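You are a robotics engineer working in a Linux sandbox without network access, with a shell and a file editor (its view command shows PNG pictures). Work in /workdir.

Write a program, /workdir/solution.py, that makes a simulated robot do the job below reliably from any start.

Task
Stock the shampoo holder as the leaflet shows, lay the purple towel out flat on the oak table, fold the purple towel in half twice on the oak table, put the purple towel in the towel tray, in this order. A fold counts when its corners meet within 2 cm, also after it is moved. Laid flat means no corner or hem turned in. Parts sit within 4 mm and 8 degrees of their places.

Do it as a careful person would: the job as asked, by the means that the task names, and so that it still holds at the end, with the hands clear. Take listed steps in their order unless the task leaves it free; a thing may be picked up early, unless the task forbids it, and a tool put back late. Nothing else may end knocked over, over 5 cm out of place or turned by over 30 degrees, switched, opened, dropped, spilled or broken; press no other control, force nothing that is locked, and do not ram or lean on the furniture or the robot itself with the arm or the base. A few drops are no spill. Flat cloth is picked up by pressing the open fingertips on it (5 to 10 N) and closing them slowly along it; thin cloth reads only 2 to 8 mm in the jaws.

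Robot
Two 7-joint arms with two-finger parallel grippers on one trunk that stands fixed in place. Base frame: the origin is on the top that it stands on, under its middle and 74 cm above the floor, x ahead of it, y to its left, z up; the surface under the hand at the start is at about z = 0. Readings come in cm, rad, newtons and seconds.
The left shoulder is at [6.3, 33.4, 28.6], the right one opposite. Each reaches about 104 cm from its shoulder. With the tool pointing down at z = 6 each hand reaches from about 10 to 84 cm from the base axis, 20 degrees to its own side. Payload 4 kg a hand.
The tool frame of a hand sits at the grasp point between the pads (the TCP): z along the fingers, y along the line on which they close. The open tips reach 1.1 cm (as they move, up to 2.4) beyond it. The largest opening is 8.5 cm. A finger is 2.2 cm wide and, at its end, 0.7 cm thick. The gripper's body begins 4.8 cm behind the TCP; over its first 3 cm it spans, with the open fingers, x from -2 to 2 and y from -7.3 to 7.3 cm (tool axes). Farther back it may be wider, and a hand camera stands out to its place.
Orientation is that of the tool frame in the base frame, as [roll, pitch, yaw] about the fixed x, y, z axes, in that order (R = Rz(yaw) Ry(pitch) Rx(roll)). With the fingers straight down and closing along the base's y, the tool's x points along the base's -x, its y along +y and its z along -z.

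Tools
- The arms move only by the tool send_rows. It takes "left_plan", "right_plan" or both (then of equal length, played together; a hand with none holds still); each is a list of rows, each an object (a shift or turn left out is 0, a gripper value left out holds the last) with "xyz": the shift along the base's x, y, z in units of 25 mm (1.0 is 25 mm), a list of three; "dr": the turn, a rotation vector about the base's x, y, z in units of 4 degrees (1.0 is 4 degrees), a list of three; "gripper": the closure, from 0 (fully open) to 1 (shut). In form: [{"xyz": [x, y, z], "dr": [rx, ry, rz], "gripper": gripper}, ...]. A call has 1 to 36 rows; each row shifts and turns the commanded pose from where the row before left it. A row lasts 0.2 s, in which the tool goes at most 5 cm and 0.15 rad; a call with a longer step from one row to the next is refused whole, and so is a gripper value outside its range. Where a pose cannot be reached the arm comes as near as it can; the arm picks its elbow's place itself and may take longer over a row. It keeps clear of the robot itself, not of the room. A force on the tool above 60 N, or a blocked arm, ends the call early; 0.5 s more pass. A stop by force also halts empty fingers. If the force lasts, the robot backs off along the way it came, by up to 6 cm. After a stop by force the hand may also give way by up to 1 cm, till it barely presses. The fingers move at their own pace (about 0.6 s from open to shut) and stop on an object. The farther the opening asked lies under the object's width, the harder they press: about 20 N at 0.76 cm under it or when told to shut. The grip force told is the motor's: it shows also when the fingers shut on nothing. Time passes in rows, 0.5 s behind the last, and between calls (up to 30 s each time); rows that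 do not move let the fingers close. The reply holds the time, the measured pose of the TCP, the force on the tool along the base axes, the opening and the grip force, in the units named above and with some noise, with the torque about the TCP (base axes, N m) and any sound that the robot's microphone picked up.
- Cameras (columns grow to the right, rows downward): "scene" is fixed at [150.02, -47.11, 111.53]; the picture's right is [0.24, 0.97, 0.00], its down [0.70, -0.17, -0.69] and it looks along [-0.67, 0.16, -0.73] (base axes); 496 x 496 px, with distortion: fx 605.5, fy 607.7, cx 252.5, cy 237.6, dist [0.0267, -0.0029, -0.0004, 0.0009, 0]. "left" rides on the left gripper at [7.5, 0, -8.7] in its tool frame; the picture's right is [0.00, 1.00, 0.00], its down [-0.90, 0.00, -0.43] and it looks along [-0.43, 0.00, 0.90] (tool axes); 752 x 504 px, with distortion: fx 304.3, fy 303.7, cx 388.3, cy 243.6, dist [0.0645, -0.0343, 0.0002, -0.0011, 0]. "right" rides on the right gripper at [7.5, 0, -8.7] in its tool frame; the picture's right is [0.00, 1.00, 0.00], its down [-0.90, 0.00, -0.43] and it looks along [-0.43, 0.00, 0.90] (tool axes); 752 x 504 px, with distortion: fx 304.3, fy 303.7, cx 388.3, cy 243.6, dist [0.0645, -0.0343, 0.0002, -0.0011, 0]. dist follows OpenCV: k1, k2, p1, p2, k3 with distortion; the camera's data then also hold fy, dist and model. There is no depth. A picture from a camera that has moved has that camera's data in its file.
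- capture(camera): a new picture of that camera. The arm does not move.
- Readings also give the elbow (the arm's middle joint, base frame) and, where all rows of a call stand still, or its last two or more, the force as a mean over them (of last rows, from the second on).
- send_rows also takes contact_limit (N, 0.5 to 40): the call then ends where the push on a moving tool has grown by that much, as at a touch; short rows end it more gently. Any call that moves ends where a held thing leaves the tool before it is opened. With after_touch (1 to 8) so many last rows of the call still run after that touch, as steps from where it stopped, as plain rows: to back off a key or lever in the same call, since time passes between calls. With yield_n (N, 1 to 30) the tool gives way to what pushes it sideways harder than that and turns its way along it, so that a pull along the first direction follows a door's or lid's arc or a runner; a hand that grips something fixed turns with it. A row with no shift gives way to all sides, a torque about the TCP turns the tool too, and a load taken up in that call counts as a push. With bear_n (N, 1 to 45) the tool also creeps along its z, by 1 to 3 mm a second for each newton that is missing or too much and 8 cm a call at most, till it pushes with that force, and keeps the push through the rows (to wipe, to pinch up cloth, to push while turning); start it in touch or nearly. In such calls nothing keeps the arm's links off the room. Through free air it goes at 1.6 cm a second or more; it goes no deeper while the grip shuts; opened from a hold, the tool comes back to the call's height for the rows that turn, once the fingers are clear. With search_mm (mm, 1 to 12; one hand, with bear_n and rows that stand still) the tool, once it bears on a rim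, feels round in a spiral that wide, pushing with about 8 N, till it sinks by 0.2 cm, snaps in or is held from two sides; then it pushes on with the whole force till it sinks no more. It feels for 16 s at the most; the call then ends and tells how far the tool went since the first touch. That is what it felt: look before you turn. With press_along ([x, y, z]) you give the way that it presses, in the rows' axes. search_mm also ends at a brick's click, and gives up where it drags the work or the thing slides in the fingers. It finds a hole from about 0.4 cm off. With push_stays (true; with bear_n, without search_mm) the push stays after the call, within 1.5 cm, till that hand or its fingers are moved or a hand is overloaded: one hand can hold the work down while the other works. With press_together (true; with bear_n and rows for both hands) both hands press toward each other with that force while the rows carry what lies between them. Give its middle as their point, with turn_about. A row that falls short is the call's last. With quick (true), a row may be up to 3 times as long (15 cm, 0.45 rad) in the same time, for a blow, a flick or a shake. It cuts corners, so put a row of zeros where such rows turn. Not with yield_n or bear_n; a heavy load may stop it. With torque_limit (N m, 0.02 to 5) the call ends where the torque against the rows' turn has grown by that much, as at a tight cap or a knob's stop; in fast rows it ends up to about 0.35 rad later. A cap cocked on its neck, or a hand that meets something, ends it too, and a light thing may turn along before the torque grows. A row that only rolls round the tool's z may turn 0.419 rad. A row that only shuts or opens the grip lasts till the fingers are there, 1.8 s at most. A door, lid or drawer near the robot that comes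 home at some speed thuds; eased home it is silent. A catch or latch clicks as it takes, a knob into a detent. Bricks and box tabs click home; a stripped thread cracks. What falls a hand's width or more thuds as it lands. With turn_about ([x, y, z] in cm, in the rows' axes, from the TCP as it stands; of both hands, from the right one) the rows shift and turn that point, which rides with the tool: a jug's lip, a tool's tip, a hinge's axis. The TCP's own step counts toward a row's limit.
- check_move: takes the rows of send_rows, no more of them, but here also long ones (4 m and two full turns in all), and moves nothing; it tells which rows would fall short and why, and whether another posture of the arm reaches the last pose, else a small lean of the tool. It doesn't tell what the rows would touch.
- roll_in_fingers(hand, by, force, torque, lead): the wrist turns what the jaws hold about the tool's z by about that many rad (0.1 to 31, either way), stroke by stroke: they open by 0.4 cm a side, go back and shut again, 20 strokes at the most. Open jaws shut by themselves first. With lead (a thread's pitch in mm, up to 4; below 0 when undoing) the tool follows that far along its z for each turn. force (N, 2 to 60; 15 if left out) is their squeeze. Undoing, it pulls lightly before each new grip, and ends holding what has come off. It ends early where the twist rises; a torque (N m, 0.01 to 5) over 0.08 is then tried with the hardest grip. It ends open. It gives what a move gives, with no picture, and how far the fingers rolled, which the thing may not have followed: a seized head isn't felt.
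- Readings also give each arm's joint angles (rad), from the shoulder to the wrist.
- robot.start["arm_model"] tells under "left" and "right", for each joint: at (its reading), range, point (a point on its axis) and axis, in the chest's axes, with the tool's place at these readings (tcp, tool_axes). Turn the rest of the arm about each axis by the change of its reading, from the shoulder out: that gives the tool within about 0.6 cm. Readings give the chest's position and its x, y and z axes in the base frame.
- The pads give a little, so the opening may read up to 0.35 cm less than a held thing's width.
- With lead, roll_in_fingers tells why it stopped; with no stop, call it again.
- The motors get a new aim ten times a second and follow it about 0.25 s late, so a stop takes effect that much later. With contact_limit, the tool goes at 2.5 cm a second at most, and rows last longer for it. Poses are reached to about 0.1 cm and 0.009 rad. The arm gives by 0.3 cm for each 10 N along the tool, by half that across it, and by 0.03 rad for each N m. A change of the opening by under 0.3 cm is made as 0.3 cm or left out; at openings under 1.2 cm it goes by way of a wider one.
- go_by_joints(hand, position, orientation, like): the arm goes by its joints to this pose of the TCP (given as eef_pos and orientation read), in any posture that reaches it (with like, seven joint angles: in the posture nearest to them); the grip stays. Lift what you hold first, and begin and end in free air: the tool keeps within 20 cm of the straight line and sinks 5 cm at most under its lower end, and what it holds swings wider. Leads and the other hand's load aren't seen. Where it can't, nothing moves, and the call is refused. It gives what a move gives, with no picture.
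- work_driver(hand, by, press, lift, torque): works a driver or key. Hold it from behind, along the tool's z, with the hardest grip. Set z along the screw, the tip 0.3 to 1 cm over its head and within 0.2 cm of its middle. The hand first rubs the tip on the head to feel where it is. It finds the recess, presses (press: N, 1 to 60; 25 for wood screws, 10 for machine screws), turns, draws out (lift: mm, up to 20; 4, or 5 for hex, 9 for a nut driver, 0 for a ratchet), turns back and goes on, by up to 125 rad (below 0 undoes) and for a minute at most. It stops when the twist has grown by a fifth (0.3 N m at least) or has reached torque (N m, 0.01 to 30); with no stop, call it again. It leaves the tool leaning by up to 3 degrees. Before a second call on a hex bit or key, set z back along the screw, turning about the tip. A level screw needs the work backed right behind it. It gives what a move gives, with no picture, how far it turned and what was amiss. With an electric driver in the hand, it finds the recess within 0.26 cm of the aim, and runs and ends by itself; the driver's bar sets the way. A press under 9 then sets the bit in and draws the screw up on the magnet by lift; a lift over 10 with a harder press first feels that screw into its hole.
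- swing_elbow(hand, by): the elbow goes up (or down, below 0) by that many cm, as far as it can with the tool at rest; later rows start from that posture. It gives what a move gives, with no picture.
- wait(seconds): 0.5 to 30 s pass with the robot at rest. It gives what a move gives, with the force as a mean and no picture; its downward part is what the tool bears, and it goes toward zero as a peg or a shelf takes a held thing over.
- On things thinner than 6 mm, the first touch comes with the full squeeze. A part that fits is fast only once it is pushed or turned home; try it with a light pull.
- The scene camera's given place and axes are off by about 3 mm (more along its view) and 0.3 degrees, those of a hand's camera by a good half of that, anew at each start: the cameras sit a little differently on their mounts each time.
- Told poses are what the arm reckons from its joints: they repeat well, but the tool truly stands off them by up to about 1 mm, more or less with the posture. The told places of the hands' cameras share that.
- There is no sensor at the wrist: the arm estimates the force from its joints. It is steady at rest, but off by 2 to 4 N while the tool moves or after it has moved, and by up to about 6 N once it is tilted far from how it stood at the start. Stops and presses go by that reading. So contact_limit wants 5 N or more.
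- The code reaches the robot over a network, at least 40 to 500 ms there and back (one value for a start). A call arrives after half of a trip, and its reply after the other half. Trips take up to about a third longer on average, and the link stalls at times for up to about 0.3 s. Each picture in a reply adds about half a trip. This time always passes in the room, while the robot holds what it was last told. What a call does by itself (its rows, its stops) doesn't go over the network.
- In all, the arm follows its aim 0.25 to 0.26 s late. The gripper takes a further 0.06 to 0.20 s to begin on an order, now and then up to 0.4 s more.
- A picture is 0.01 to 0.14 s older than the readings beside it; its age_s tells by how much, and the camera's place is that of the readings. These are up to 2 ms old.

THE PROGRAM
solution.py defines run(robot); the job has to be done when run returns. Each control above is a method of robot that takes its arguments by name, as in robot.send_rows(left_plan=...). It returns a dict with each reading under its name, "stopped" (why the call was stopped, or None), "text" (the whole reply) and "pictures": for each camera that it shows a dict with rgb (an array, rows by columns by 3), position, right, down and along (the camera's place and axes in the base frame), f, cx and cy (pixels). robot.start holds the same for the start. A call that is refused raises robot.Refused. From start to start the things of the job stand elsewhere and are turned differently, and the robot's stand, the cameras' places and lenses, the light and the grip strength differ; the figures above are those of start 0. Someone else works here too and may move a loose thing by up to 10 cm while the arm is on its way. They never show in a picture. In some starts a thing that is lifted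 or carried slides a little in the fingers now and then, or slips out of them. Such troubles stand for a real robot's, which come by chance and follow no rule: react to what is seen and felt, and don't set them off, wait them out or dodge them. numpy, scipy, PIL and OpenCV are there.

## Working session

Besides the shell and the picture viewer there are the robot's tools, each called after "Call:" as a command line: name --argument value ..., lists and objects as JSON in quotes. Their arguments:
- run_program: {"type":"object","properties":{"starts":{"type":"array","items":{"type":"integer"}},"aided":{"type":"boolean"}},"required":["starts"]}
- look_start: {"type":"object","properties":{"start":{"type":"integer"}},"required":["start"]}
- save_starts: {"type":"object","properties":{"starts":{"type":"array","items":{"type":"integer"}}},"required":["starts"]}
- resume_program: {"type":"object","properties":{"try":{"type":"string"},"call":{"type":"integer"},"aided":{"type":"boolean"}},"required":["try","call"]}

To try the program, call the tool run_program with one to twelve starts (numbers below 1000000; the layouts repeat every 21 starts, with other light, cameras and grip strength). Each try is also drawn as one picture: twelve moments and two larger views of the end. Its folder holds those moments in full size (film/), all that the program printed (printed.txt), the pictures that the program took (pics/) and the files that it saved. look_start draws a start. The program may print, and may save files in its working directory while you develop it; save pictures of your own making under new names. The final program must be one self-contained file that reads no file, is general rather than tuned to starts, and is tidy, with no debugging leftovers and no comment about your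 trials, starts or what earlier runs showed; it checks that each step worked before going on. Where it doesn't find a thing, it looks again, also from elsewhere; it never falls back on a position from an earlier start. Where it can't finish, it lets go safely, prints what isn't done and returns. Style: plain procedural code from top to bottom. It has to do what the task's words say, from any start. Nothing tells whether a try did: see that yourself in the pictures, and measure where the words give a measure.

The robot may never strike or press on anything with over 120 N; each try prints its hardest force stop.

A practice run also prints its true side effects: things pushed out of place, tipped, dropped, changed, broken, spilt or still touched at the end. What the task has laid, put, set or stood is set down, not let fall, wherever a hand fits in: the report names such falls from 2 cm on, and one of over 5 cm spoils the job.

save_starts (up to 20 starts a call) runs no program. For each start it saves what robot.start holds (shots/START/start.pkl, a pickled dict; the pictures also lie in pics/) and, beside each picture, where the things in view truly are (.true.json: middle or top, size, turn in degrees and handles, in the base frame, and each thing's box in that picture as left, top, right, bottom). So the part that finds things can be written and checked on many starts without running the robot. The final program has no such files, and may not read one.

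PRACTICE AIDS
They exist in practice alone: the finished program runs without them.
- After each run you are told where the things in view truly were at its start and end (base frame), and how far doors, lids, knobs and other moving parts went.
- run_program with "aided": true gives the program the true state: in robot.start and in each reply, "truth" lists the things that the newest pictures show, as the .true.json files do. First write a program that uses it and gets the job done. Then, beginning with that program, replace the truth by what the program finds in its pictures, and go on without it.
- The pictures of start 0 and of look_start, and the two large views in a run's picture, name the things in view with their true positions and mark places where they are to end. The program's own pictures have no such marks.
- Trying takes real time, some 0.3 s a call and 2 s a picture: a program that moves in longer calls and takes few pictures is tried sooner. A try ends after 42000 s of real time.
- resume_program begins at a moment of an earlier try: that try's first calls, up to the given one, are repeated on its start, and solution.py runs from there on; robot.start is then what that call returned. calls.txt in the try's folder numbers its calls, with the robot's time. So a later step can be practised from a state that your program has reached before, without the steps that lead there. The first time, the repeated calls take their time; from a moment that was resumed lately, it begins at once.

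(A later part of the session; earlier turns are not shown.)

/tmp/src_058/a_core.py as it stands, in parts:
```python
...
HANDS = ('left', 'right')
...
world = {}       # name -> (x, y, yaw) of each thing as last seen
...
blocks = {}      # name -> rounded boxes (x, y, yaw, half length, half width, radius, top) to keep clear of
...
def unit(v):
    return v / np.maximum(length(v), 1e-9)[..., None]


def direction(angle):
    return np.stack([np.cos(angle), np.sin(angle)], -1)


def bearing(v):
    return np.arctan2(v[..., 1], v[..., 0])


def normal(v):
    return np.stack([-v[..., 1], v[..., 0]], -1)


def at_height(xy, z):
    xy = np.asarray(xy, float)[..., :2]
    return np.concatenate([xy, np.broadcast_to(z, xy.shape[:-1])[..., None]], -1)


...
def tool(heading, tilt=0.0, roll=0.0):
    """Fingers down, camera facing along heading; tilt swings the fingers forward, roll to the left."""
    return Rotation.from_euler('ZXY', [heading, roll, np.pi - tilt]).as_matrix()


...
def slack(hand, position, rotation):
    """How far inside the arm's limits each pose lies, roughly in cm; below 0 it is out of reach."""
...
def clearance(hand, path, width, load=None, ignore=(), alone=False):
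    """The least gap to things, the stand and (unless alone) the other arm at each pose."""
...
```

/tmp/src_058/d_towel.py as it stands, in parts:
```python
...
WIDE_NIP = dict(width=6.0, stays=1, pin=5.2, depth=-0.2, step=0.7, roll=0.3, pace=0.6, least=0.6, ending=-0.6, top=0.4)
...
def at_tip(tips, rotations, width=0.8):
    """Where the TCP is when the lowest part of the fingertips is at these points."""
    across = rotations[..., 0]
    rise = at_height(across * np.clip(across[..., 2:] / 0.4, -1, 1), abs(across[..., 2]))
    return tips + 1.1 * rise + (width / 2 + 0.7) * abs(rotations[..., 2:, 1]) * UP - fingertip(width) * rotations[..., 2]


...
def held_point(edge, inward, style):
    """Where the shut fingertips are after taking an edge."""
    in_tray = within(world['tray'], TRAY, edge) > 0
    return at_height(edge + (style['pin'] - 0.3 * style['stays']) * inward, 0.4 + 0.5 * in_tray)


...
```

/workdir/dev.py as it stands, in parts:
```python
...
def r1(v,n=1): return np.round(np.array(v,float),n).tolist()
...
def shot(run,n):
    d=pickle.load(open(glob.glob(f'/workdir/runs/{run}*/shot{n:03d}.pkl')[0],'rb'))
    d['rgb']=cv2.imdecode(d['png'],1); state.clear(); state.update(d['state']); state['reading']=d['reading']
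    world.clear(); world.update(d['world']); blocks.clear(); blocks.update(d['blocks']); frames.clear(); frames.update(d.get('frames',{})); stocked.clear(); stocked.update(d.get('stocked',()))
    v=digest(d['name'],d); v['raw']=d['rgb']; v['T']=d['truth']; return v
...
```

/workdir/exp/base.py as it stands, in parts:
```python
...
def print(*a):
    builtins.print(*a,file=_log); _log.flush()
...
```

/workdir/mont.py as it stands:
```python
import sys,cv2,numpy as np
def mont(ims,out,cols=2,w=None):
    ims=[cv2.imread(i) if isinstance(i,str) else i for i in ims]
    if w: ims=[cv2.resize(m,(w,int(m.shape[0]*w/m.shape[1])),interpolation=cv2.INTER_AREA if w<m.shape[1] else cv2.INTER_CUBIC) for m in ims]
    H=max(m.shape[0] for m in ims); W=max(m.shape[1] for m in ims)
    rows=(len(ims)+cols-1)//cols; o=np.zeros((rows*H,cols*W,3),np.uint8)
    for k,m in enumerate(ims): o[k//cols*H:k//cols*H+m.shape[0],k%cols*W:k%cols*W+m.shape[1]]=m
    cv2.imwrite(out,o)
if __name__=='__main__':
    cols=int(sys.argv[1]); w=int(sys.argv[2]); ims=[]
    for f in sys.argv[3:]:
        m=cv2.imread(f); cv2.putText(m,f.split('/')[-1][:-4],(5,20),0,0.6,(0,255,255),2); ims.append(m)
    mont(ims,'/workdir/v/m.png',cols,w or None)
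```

View /workdir/runs/058_start182/film.png

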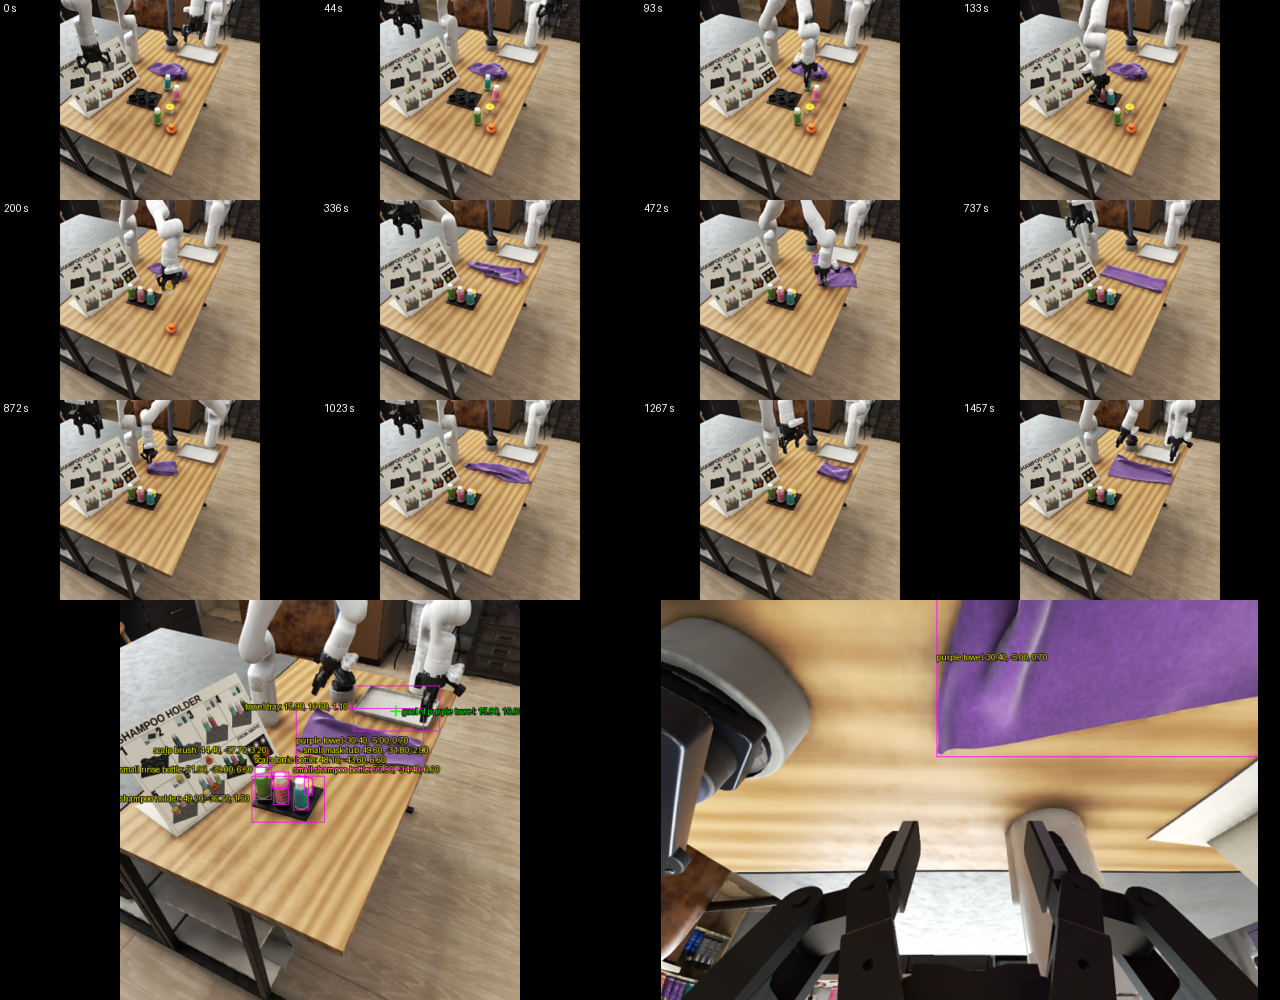

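```bash
cd /workdir; cat > t_cr.py <<'E'
from dev import *
for run,n,edge,inward in (('058_start182',69,(22.3,-29.0),(0.71,0.71)),('058_start182',100,(10.3,-17.3),(0.75,0.66))):
    shot(run,n); edge=np.array(edge); inward=unit(np.array(inward)); print(world['spread'],world['leaflet'],blocks['leaflet'])
    for hand in HANDS[:1]:
      for heading in bearing(inward)+np.array([1,-1])*np.pi/2:
        side=np.sign(inward@normal(direction(heading)))
        for roll in (0.2,0.1):
          out=[]
          for tilt in (-0.6,-0.4,-0.2,0,0.2,0.4,0.6):
            R=tool(heading,tilt,side*roll); tip=held_point(edge,inward,WIDE_NIP); P=at_tip(tip,R); O=at_tip(tip-at_height(inward,0.)*2.7,R,6.0)
            out.append((r1(slack(hand,P,R),0),r1(clearance(hand,(P,R),4.0,ignore=['towel'],alone=True)),r1(clearance(hand,(O,R),6.0,ignore=['towel'],alone=True))))
          print(hand,r1(heading),roll,out)
E
python3 t_cr.py
```

```text
[32.08083908 -8.23332427  0.76780028] [ 34.53656065 -57.14018838  -0.98577409] [(np.float64(36.0580627977176), np.float64(-56.13239067917751), np.float64(-0.9857740933245185), 21.0, np.float64(7.825), 0, np.float64(3.3125)), (np.float64(35.33118077729294), np.float64(-56.613855676875545), np.float64(-0.9857740933245185), 21.0, np.float64(6.953125), 0, np.float64(6.625)), (np.float64(34.60429875686828), np.float64(-57.09532067457358), np.float64(-0.9857740933245185), 21.0, np.float64(6.081250000000001), 0, np.float64(9.9375)), (np.float64(33.87741673644363), np.float64(-57.57678567227162), np.float64(-0.9857740933245185), 21.0, np.float64(5.2093750000000005), 0, np.float64(13.25)), (np.float64(33.150534716018974), np.float64(-58.05825066996965), np.float64(-0.9857740933245185), 21.0, np.float64(4.3375), 0, np.float64(16.5625)), (np.float64(32.42365269559431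), np.float64(-58.539715667667686), np.float64(-0.9857740933245185), 21.0, np.float64(3.465625), 0, np.float64(19.875)), (np.float64(31.69677067516966), np.float64(-59.021180665365726), np.float64(-0.9857740933245185), 21.0, np.float64(2.593750000000001), 0, np.float64(23.1875)), (np.float64(30.969888654745006), np.float64(-59.50264566306376), np.float64(-0.9857740933245185), 21.0, np.float64(1.7218750000000007), 0, np.float64(26.5)), (np.float64(34.53656064743803), np.float64(-57.14018838045225), np.float64(-0.9857740933245185), 21.0, 9.65, 0, 2.0)]
left 2.4 0.2 [(8.0, -0.2, -1.3), (11.0, 1.9, 0.7), (12.0, 1.5, 0.3), (6.0, 0.1, -1.4), (1.0, -1.0, -2.2), (-4.0, -0.7, -3.3), (-9.0, -1.7, -2.6)]
left 2.4 0.1 [(4.0, 1.2, -0.0), (7.0, 3.3, 2.2), (13.0, 2.4, 0.9), (8.0, 1.3, -1.0), (3.0, -0.0, -1.3), (-3.0, 0.1, -2.6), (-8.0, -1.1, -2.3)]
left -0.8 0.2 [(-9.0, 0.4, -1.7), (-4.0, 1.7, -0.2), (1.0, 3.5, 1.7), (6.0, 5.1, 3.1), (10.0, 2.8, 0.3), (11.0, 1.9, 0.7), (8.0, -0.2, -1.3)]
left -0.8 0.1 [(-8.0, 1.6, -0.7), (-3.0, 2.9, 1.1), (3.0, 4.8, 2.9), (5.0, 6.5, 4.6), (9.0, 4.8, 3.4), (7.0, 3.3, 2.2), (4.0, 1.2, -0.0)]
[32.08083908 -8.23332427  0.76780028] [ 34.53656065 -57.14018838  -0.98577409] [(np.float64(36.0580627977176), np.float64(-56.13239067917751), np.float64(-0.9857740933245185), 21.0, np.float64(7.825), 0, np.float64(3.3125)), (np.float64(35.33118077729294), np.float64(-56.613855676875545), np.float64(-0.9857740933245185), 21.0, np.float64(6.953125), 0, np.float64(6.625)), (np.float64(34.60429875686828), np.float64(-57.09532067457358), np.float64(-0.9857740933245185), 21.0, np.float64(6.081250000000001), 0, np.float64(9.9375)), (np.float64(33.87741673644363), np.float64(-57.57678567227162), np.float64(-0.9857740933245185), 21.0, np.float64(5.2093750000000005), 0, np.float64(13.25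)), (np.float64(33.150534716018974), np.float64(-58.05825066996965), np.float64(-0.9857740933245185), 21.0, np.float64(4.3375), 0, np.float64(16.5625)), (np.float64(32.42365269559431), np.float64(-58.539715667667686), np.float64(-0.9857740933245185), 21.0, np.float64(3.465625), 0, np.float64(19.875)), (np.float64(31.69677067516966), np.float64(-59.021180665365726), np.float64(-0.9857740933245185), 21.0, np.float64(2.593750000000001), 0, np.float64(23.1875)), (np.float64(30.969888654745006), np.float64(-59.50264566306376), np.float64(-0.9857740933245185), 21.0, np.float64(1.7218750000000007), 0, np.float64(26.5)), (np.float64(34.53656064743803), np.float64(-57.14018838045225), np.float64(-0.9857740933245185), 21.0, 9.65, 0, 2.0)]
left 2.3 0.2 [(9.0, -7.1, -6.0), (7.0, -5.8, -6.7), (10.0, -3.0, -4.2), (16.0, -0.2, -1.5), (15.0, 1.9, -0.4), (10.0, 2.5, -0.1), (5.0, 4.2, 2.1)]
left 2.3 0.1 [(5.0, -7.7, -7.3), (3.0, -4.1, -5.5), (6.0, -1.1, -2.6), (13.0, 1.5, 0.1), (17.0, 3.4, 2.1), (12.0, 4.9, 2.9), (7.0, 4.5, 3.6)]
left -0.8 0.2 [(4.0, 4.7, 2.1), (5.0, 2.5, -0.1), (7.0, 1.9, -0.4), (10.0, -0.2, -1.5), (10.0, -3.0, -4.2), (7.0, -5.8, -6.7), (9.0, -7.1, -6.0)]
left -0.8 0.1 [(3.0, 6.1, 3.6), (3.0, 4.9, 2.9), (5.0, 3.4, 2.1), (8.0, 1.5, 0.1), (6.0, -1.1, -2.6), (3.0, -4.1, -5.5), (7.0, -7.7, -7.3)]
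```

```bash
cd /workdir && wc -l src/*.py && cat src/e_fold.py
```

```text
   386 src/a_core.py
   405 src/b_see.py
   430 src/c_stock.py
   426 src/d_towel.py
   185 src/d_view.py
   265 src/e_fold.py
    17 src/e_main.py
    69 src/z_dev.py
  2183 total


# ---------------------------------------------------------------- folding it and putting it away

RUMPLED, FLAT, HALVED, QUARTERED, IN_TRAY = range(5)
FOLDED = np.array([22.0, 13.2])
FAIR_GAP = 1.75
# Where a folded-over edge is laid, from its goal along the towel's ways, since the cloth rolls on when it is let go:
# for the first fold at the open end and at the other end, and for the second fold. Then the steps that this should leave.
OFFSETS = np.array([(1.0, -3.0), (1.0, -3.5), (-4.95, 0.15)])
STAGGER = np.array([(0.85, -0.25), (-1.05, 0.3), (-1.1, -0.1)])
# The fingertips' way down into the tray, from its middle along the towel's ways; the towel that hangs from them.
LAY = np.array([(-1, -1.9, 22), (0, -1.7, 15), (10, 1.3, 9), (14, 2.7, 6.5), (16, 3.4, 6), (15, 3.1, 4.6)])
HANGING = np.array([(0, 0, 2.4, drop, radius) for drop, radius in ((3, 6.0), (7, 6.5), (11, 5.5))])
# How far each layer goes along with a stroke, along each of the towel's ways.
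FOLLOW = np.array([(0, 0), (0, 0), (0, 0.35), (0.75, 0.8)])


def offsets_for(ways):
    """The offsets for folding toward this corner of the towel's place, as corrected so far."""
    axis = direction(world['spread'][2])
    return state.setdefault(('offsets', ways[0] @ axis > 0, ways[1] @ normal(axis) > 0), OFFSETS.copy())


def fold_options(edge, inward, goal, style, apex, rise):
    """The two ways round in which a hand can take an edge and bring it over to a point in an arc."""
    start, angles = held_point(edge, inward, style), np.linspace(0, np.pi, 9)[1:]
    shares = (1 - np.cos(angles)) / 4 + angles / (2 * np.pi)
    tips = start + shares[:, None] * (at_height(goal, rise) - start) + apex * np.sin(angles)[:, None] * UP
    return [((edge, inward, heading, style), tips, [heading] * len(tips), 0.0)
            for heading in bearing(inward) + np.array([1, -1]) * np.pi / 2]


def plan_first_fold(corners):
    """Brings one long edge over onto the other, with a hand at each end; also gives the ways to the open end and side."""
    plans = []
    for first, second, third, fourth in (corners, np.roll(corners, 2, 0)):
        along, onto = unit(second - first), unit(third - fourth)
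        ends = ((first + INSET * along, fourth + INSET * onto), (second - INSET * along, third - INSET * onto))
        after, way = min((min(plan_second_fold(*pair, normal(onto))[0], 100), way) for pair, way in (((fourth, third), 1), ((third, fourth), -1)))
        ways = np.array([way * onto, normal(onto)])
        offsets = (offsets_for(ways)[:2] @ ways)[::-way]
        cost, grips, routes = plan_hands({hand: fold_options(edge, normal(along), goal + offset, NIP, 9.0, 1.15)
                                          for hand, (edge, goal), offset in zip(hands_for(first, second), ends, offsets)})
        plans.append((cost + 0.5 * after, grips, routes, ways))
    return cheapest(plans)


def plan_second_fold(corner, goal, side):
    """Brings one end over onto the other, given their open corners, such that the result can be carried to the tray."""
    ways = np.array([unit(goal - corner), side])
    edge, onto = np.array([corner, goal + offsets_for(ways)[2] @ ways]) - 5.6 * side
    cost, grips, routes = cheapest(plan_hands({hand: fold_options(edge, ways[0], onto, WIDE_NIP, 15.0, 2.1)}) for hand in HANDS)
    return cost + min(plan_carry(goal, ways)[0], 200), grips, routes


def plan_carry(corner, ways):
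    """Pinches a ridge beside the open corner, so that all layers are held there, and trails the towel along the tray."""
    edge, tray, plans = corner - 3.2 * ways[1], world['tray'], []
    start = held_point(edge, -ways[0], RIDGE)[:2]
    for along in (direction(tray[2] + np.pi / 2), direction(tray[2] - np.pi / 2)):
        swing = bearing(along) - bearing(ways[0])
        laid = ways @ turned(swing * UP)[:2, :2].T
        tips = [at_height(start + shift @ ways, z) for *shift, z in ((-1, 0, 5), (-5, -1.5, 13), (-8, -2.5, 22))]
        tips += [at_height(tray[:2] + shift @ laid, z) for *shift, z in LAY]
        options = [((edge, -ways[0], heading, RIDGE), tips, [heading] * 3 + [heading + swing] * len(LAY), 0.0)
                   for heading in bearing(ways[0]) + np.array([1, -1]) * np.pi / 2]
        cost, grips, routes = cheapest(plan_hands({hand: options}) for hand in HANDS)
        plans.append((cost + min(plan_tug(tray[:2] + (1.0, 0.5) @ laid, along)[0], 100), grips, routes, laid))
    return cheapest(plans)


def plan_tug(edge, inward):
    """Draws the folded end back along the tray, which pulls the ridge out of all layers."""
    start = held_point(edge, inward, TUG)[:2]
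    tips = [at_height(start - shift * inward, 1.3) for shift in (1.0, (start - world['tray'][:2]) @ inward + 9.2)]
    options = [((edge, inward, heading, TUG), tips, [heading] * 2, 0.0) for heading in bearing(inward) + np.array([1, -1]) * np.pi / 2]
    return cheapest(plan_hands({hand: options}) for hand in HANDS)


def make_fold(grips, routes, width):
    """Lifts an edge, checks that no layer of it stays behind, and lays it over."""
    take_towel(grips, routes)
    carry_towel({hand: poses[1:3] for hand, poses in routes.items()})
    for hand, (edge, inward, _, _) in grips.items():
        strip = edge + np.array([across * inward + along * normal(inward) for across in (0.7, 1.2, 1.7) for along in (-1, 0, 1)])
        purple, seen = sample(look(hand), 'purple', at_height(strip, 0.4))
        log('   left behind', r1((purple * seen).mean(), 2), r1(seen.mean(), 2), opening(hand), tt())
        if (purple * seen).mean() > 0.5:
            carry_towel({hand: [poses[1], (poses[0][0] + 0.8 * UP, poses[0][1])] for hand, poses in routes.items()})
            release_towel(list(grips), width)
            raise Trouble('a layer was left behind')
    carry_towel({hand: poses[3:] for hand, poses in routes.items()})
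    release_towel(list(grips), width)


def fold_once(outline):
    cost, grips, routes, state['ways'] = plan_first_fold(flat_corners(outline))
    log('plan F1', r1(cost))
    make_fold(grips, routes, 5.5)


def fold_again(outline):
    ways = state['ways']
    cost, grips, routes = plan_second_fold(corner_of(outline, ways * [[-1], [1]]), corner_of(outline, ways), ways[1])
    log('plan F2', r1(cost))
    make_fold(grips, routes, 6.5)
    note_towel(world['towel'] + np.r_[TOWEL[0] / 4 * ways[0], 0], FOLDED)


def check_folds(outline, fresh):
    """Makes sure that the corners meet on the table. How fresh folds have come out corrects the offsets for the next ones."""
    corners, doubt = measure_corners(corner_of(outline, state['ways']), state['ways'])
    if fresh:
        lowest, second, third, top = corners
        steps = [second - lowest, (top - third) * (1, -1), (top[0] - second[0], corners[2:, 1].max() - corners[:2, 1].max())]
        offsets = offsets_for(state['ways'])
        offsets[:] = np.clip(offsets - 0.5 * np.clip(steps - STAGGER, -1.6, 1.6), OFFSETS - 1.5, OFFSETS + 1.5)
        log('offsets', r1(offsets - OFFSETS, 2))
    if widest_gap(corners) + doubt > FAIR_GAP:
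        raise Spoiled('the corners do not meet')


def locate_tray():
    """Notes where the tray stands now, looking the whole table over if it is not near to where it was."""
    for _ in range(3):
        view = look_over(world['tray'], world['tray'][2])
        place, quality = fit_place([view], 'thing', world['tray'], at_height(rectangle(TRAY), 2.2), 3.0, 0.6)
        log('tray', r1(world['tray'], 2), r1(place, 2), r1(quality, 2), tr('towel tray'))
        if quality > 0.8:
            return note('tray', place)
        find_tray(tour(0.15))


def carry_to_tray(outline):
    """Lays the towel along the tray with its open end over the rim, where the ridge can fall open without folding in."""
    cost, grips, routes, ways = plan_carry(corner_of(outline, state['ways']), state['ways'])
    log('plan carry', r1(cost), r1(ways, 2))
    take_towel(grips, routes)
    (hand, poses), = routes.items()
    carry_towel({hand: poses[1:4]}, 1.5)
    travel(hand, poses[4], load=HANGING, ignore=['towel'], step=2.5)
    carry_towel({hand: poses[5:8]}, 1.2)
    carry_towel({hand: poses[8:]}, 0.6)
    release_towel([hand], OPEN)
    state['ways'] = ways
    note_towel(np.r_[world['tray'][:2] + 7 * ways[0], bearing(ways[0])], FOLDED)


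def tug_into_tray(outline, along):
    cost, grips, routes = plan_tug(rim_point(outline, world['towel'][:2], -along), along)
    log('plan tug', r1(cost))
    take_towel(grips, routes)
    carry_towel({hand: poses[1:] for hand, poses in routes.items()}, 0.8)
    release_towel(list(grips), 6.0)
    note_towel(np.r_[world['tray'][:2], bearing(along)], FOLDED)


def stroke(corner, ways, shift):
    """Slides the top layer of the towel in the tray along its ways, with two fingertips and the hand as upright as it can be."""
    width, start = 5.0, corner - (6.0, 6.0) @ ways
    tips = np.array([at_height(start + share * shift @ ways, z) for share, z in ((0, 8), (0, 2.1), (1, 2.1), (1, 8))])
    rotations = (turned((bearing(ways[1]) + np.array([[1], [-1]]) * np.pi / 2) * UP)[:, None] @ LEANED).reshape(-1, 3, 3)
    positions = at_tip(tips[:, None], rotations, width)
    leaning = np.tile(length(LEANS) + 30 * LEANS[:, 1] ** 2, 2)
    gaps = np.array([room(hand, (positions, rotations), width).min(0) for hand in HANDS])
    side, best = np.unravel_index(np.argmin(0.3 * tightness(gaps) + leaning), gaps.shape)
    hand, poses = HANDS[side], [(position, rotations[best]) for position in positions[:, best]]
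    log('STROKE', r1(shift), 2.1, hand, r1(LEANS[best % len(LEANS)]), r1(gaps[side, best]), r1(ways, 3), tt())
    if gaps[side, best] < -0.3:
        raise Trouble('the towel cannot be reached where it lies')
    park(other(hand))
    travel(hand, poses[0], width)
    if not move({hand: poses[1:]}, 0.6):
        move({hand: [(pose(hand)[0] + 5 * UP, poses[0][1])]})
        raise Trouble('the hand met something')
    log('   stroked', tt())


def even_corners(outline, tries):
    """Whether the corners meet well in the tray; if a stroke brings them closer, it is made and they have to be seen anew."""
    corner = corner_of(outline, state['ways'])
    corners, doubt = measure_corners(corner, state['ways'])
    shifts = np.stack(np.meshgrid(*[np.arange(-2.5, 2.55, 0.1)] * 2), -1).reshape(-1, 2)
    gap, gaps = widest_gap(corners) + doubt, widest_gap(corners + shifts[:, None] * FOLLOW) + doubt
    best = np.argmin(np.maximum(gaps, 1.2) + 0.08 * length(shifts))
    if gap > 1.5 and gaps[best] < min(gap - 0.15, FAIR_GAP) and tries['strokes'] < 3:
        tries['strokes'] += 1
        stroke(corner, state['ways'], shifts[best])
        return False
    if gap > FAIR_GAP:
        raise Spoiled('the corners do not meet')
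    return True


def folded_size(outline):
    """The length along two lines near the sides, and the width along two lines near the ends."""
    place, size = box_of(outline)
    sizes = []
    for way, offset in ((direction(place[2]), size[1] / 2 - 2.5), (normal(direction(place[2])), size[0] / 2 - 2.5)):
        origins = [place[:2] + side * offset * normal(way) for side in (1, -1)]
        sizes.append([length(rim_point(outline, origin, way) - rim_point(outline, origin, -way)) for origin in origins])
    return np.array(sizes)


def stage_of(outline, before):
    """How far the towel has come, from its outline and the stage at which it last was."""
    sizes = folded_size(outline)
    log('sizes', r1(sizes, 2), r1(area(outline) / box_of(outline)[1].prod(), 3), 'tray', r1(within(world['tray'], TRAY, outline).min(), 2))
    if before >= QUARTERED and within(world['tray'], TRAY, world['towel']) > 0 and (abs(box_of(outline)[1] - FOLDED) < (6.0, 4.0)).all():
        return IN_TRAY
    if before >= HALVED and (abs(sizes.T - FOLDED) < (2.5, 2.0)).all():
        return QUARTERED
    if before in (FLAT, HALVED) and (abs(sizes.T - (TOWEL[0], FOLDED[1])) < (2.5, 1.5)).all():
        return HALVED
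    return RUMPLED if flat_corners(outline) is None else FLAT


def finish_in_tray(outline, tries):
    """One step toward a towel that lies in the tray with its corners met; tells whether it already does."""
    along = direction(world['tray'][2] + np.pi / 2)
    along *= np.sign(along @ state['ways'][0])
    if ((outline - world['tray'][:2]) @ along).max() > TRAY[1] / 2 - 0.8 and tries['rounds'] < 4:
        tug_into_tray(outline, along)
        return False
    if tries['strokes'] == 0:
        locate_tray()
    if within(world['tray'], TRAY, outline).min() < -0.6 or tries['rounds'] > 8:
        raise Spoiled('the towel does not lie in the tray')
    return even_corners(outline, tries)


def put_towel_away():
    """Lays the towel flat, folds it twice and puts it in the tray, going by what each look shows."""
    choose_spread()
    stage, tries, state['lays'], state['shares'] = RUMPLED, Counter(), [], []
    for _ in range(120):
        try:
            outline = observe_towel((0.4, 0.9, 1.4, 1.9, 1.9)[stage])
            before, stage = stage, stage_of(outline, stage)
            log('STAGE', stage)
            tries = tries if stage == before else Counter()
            tries['rounds'] += 1
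            if stage >= HALVED:
                state.update(ways=own_ways(state['ways']), lays=[world['towel'][None, :2]] * 3, shares=[])
            if stage == RUMPLED or (stage < IN_TRAY and tries['rounds'] > 5):
                stage = RUMPLED
                open_further(outline)
            elif stage == FLAT:
                fold_once(outline)
            elif stage == HALVED:
                fold_again(outline)
            elif stage == QUARTERED:
                check_folds(outline, before == HALVED)
                locate_tray()
                carry_to_tray(outline)
            elif finish_in_tray(outline, tries):
                return
        except Trouble as trouble:
            log('TROUBLE', trouble)
            stage = RUMPLED if isinstance(trouble, Spoiled) else stage
            with suppress(Trouble):
                set_towel_down()
            draw_back()
    raise Trouble('the towel would not go as planned')
```

```bash
cd /workdir && cat src/e_main.py src/z_dev.py exp/r4.py build.sh; cat /tmp/ed.py
```

```text
# ---------------------------------------------------------------- the job

def run(robot):
    state.update(robot=robot, reading=robot.start, setbacks=0)
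    steps = [(survey, 'finding the things'),
             (stock_holder, 'stocking the shampoo holder'),
             (put_towel_away, 'laying out the purple towel, folding it twice and putting it in the tray'),
             (stock_holder, 'checking that the holder is still stocked')]
    try:
        while steps:
            steps[0][0]()
            steps.pop(0)
    except Trouble as trouble:
        print(f'Stopped, since {trouble}. Not done: ' + '; '.join(words for _, words in steps))
    draw_back()


# ---- development hooks
import builtins, pickle, time, traceback
_log = open('log.txt', 'a')
import collections
TRUTH = collections.defaultdict(lambda: collections.defaultdict(lambda: None))
def log(*a):
    builtins.print(f"[{state.get('reading', {}).get('clock', 0):.0f}]", *a, file=_log); _log.flush()
def r1(v, n=1): return np.round(np.array(v, float), n).tolist()
_call = call
def call(control, **arguments):
    r = _call(control, **arguments)
    state['calls'] = state.get('calls', 0) + 1
    for t in r.get('truth') or []: TRUTH[t['name']] = t
    if control != 'check_move':
        for l in r['text'].split('\n'):
            k = l.split(':')[0]
            if not (k in ('clock', 'chest position', 'chest axes', 'taken', 'stops so far', 'hardest press of base, trunk or arm so far') or k.split('_', 1)[-1] in ('eef_pos', 'orientation', 'force', 'torque', 'width', 'finger_force', 'joint angles', 'elbow', 'mean force') or 'joints allow' in k or control == 'capture'):
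                log('   >', state['calls'], l[:200])
    return r
TN = {'shampoo bottle': 'small shampoo bottle', 'rinse bottle': 'small rinse bottle', 'tonic bottle': 'scalp tonic bottle', 'mask tub': 'small mask tub', 'scalp brush': 'scalp brush'}
def tr(name):
    t = TRUTH.get(TN.get(name, name), {})
    return [t.get('centre')] + [(k, v) for k, v in t.items() if k not in ('name', 'centre', 'box', 'size', 'yaw')]
def true_seat(name):
    t = TRUTH.get('shampoo holder')
    return state.get('aided') and r1(placed(np.array([*t['centre'][:2], np.radians(t['yaw'])]), PARTS[name]['seat']), 2)
_digest = digest
def digest(camera, picture):
    v = _digest(camera, picture)
    state['shots'] = n = state.get('shots', 0) + 1
    keep = {k: picture[k] for k in picture if k != 'rgb'}
    pickle.dump(dict(keep, name=camera, png=cv2.imencode('.png', np.asarray(picture['rgb']))[1], truth={k: dict(v) for k, v in TRUTH.items()}, world=dict(world), blocks=dict(blocks), frames=dict(frames), stocked=set(stocked),
                     state={k: x for k, x in state.items() if k not in ('robot', 'reading')},
                     reading={k: x for k, x in state['reading'].items() if k not in ('pictures', 'truth')}), open(f'shot{n:03d}.pkl', 'wb'))
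    log('   shot', n, camera, 'call', state.get('calls'))
    return v
def rel(hand, name):
    if not state.get('aided'): return None
    call('check_move', left_plan=[{}])
    P, R = pose(hand)
    return r1((np.array(TRUTH[TN[name]]['centre']) - P) @ R, 2), tr(name)
import collections
def tt():
    if not state.get('aided'): return None
    call('check_move', left_plan=[{}])
    t = TRUTH['purple towel']; C = np.array(t['own_corners'])
    s = f"T {t['own_corners']} open {t['lies_open']} top {t['top_z']}"
    if t['lies_open'] < 0.56: s += ' gaps ' + ' '.join(f"{i}{j}:{length((C[i] - C[j])[:2]):.1f}" for i, j in ((0, 1), (3, 2), (0, 3), (1, 2), (0, 2), (1, 3)))
    return s
def log_corners(origin, axes, shots, corners, support):
    f = lambda x: ' '.join(f'{a:5.1f}' for a in x)
    s = f'EST {widest_gap(corners):.2f} u {f(corners[:, 0])} v {f(corners[:, 1])} support {support:.0f} shots {shots}'
    C = None
    if state.get('aided'):
        tt(); C = (np.array(TRUTH['purple towel']['own_corners']) - origin) @ axes.T
        C = C[np.argsort(length(C[:, :2]))[:len(corners)]]; C = C[np.argsort(C[:, 2])]
        s += f'\n      TRU {widest_gap(C[:, :2]):.2f} u {f(C[:, 0])} v {f(C[:, 1])} z {f(C[:, 2] + origin[2])}'
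    log('CORNERS', 'half' if len(corners) == 2 else 'tray' if origin[2] > 1.4 else 'table', '\n     ', s)
    pickle.dump(dict(origin=origin, axes=axes, shots=shots, est=corners, score=support, true=C), open(f'corners{shots[-1]:03d}.pkl', 'wb'))


_run = run
def run(robot):
    state['aided'] = bool(robot.start.get('truth'))
    for t in robot.start.get('truth') or []: TRUTH[t['name']] = t
    try: _run(robot); log('END', tt())
    except Exception: log(traceback.format_exc()); raise

LIMIT = 1450
class Timeout(BaseException): pass
_obs = observe_towel
def observe_towel(*a):
    if state['reading']['clock'] > LIMIT and (not a or a[0] < 1.0) or state['reading']['clock'] > LIMIT + 100: raise Timeout()
    return _obs(*a)
_run1 = run
def run(robot):
    try:
        _run1(robot)
        while state['reading']['clock'] < LIMIT - 300:
            log('AGAIN'); put_towel_away(); log('END', tt())
    except Timeout: log('TIMEOUT')
    except Exception: log(traceback.format_exc())
#!/bin/bash
cd /workdir; cat src/[a-e]_*.py src/z_dev.py "$@" > solution.py; python3 -m py_compile solution.py && wc -l solution.py
import re
def sub(s, a, b):
    assert s.count(a) == 1, (s.count(a), a)
    return s.replace(a, b)
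def swap(s, name, new):
    i = s.index('def %s(' % name); j = re.compile(r'\n\n\n(?=\S)|\Z').search(s, i).start()
    return s[:i] + new.strip('\n') + s[j:]
def cut(s, name):
    i = s.index('def %s(' % name); m = re.compile(r'\n\n\n(?=\S)|\Z').search(s, i)
    return s[:i] + s[m.end():], s[i:m.start()]
```

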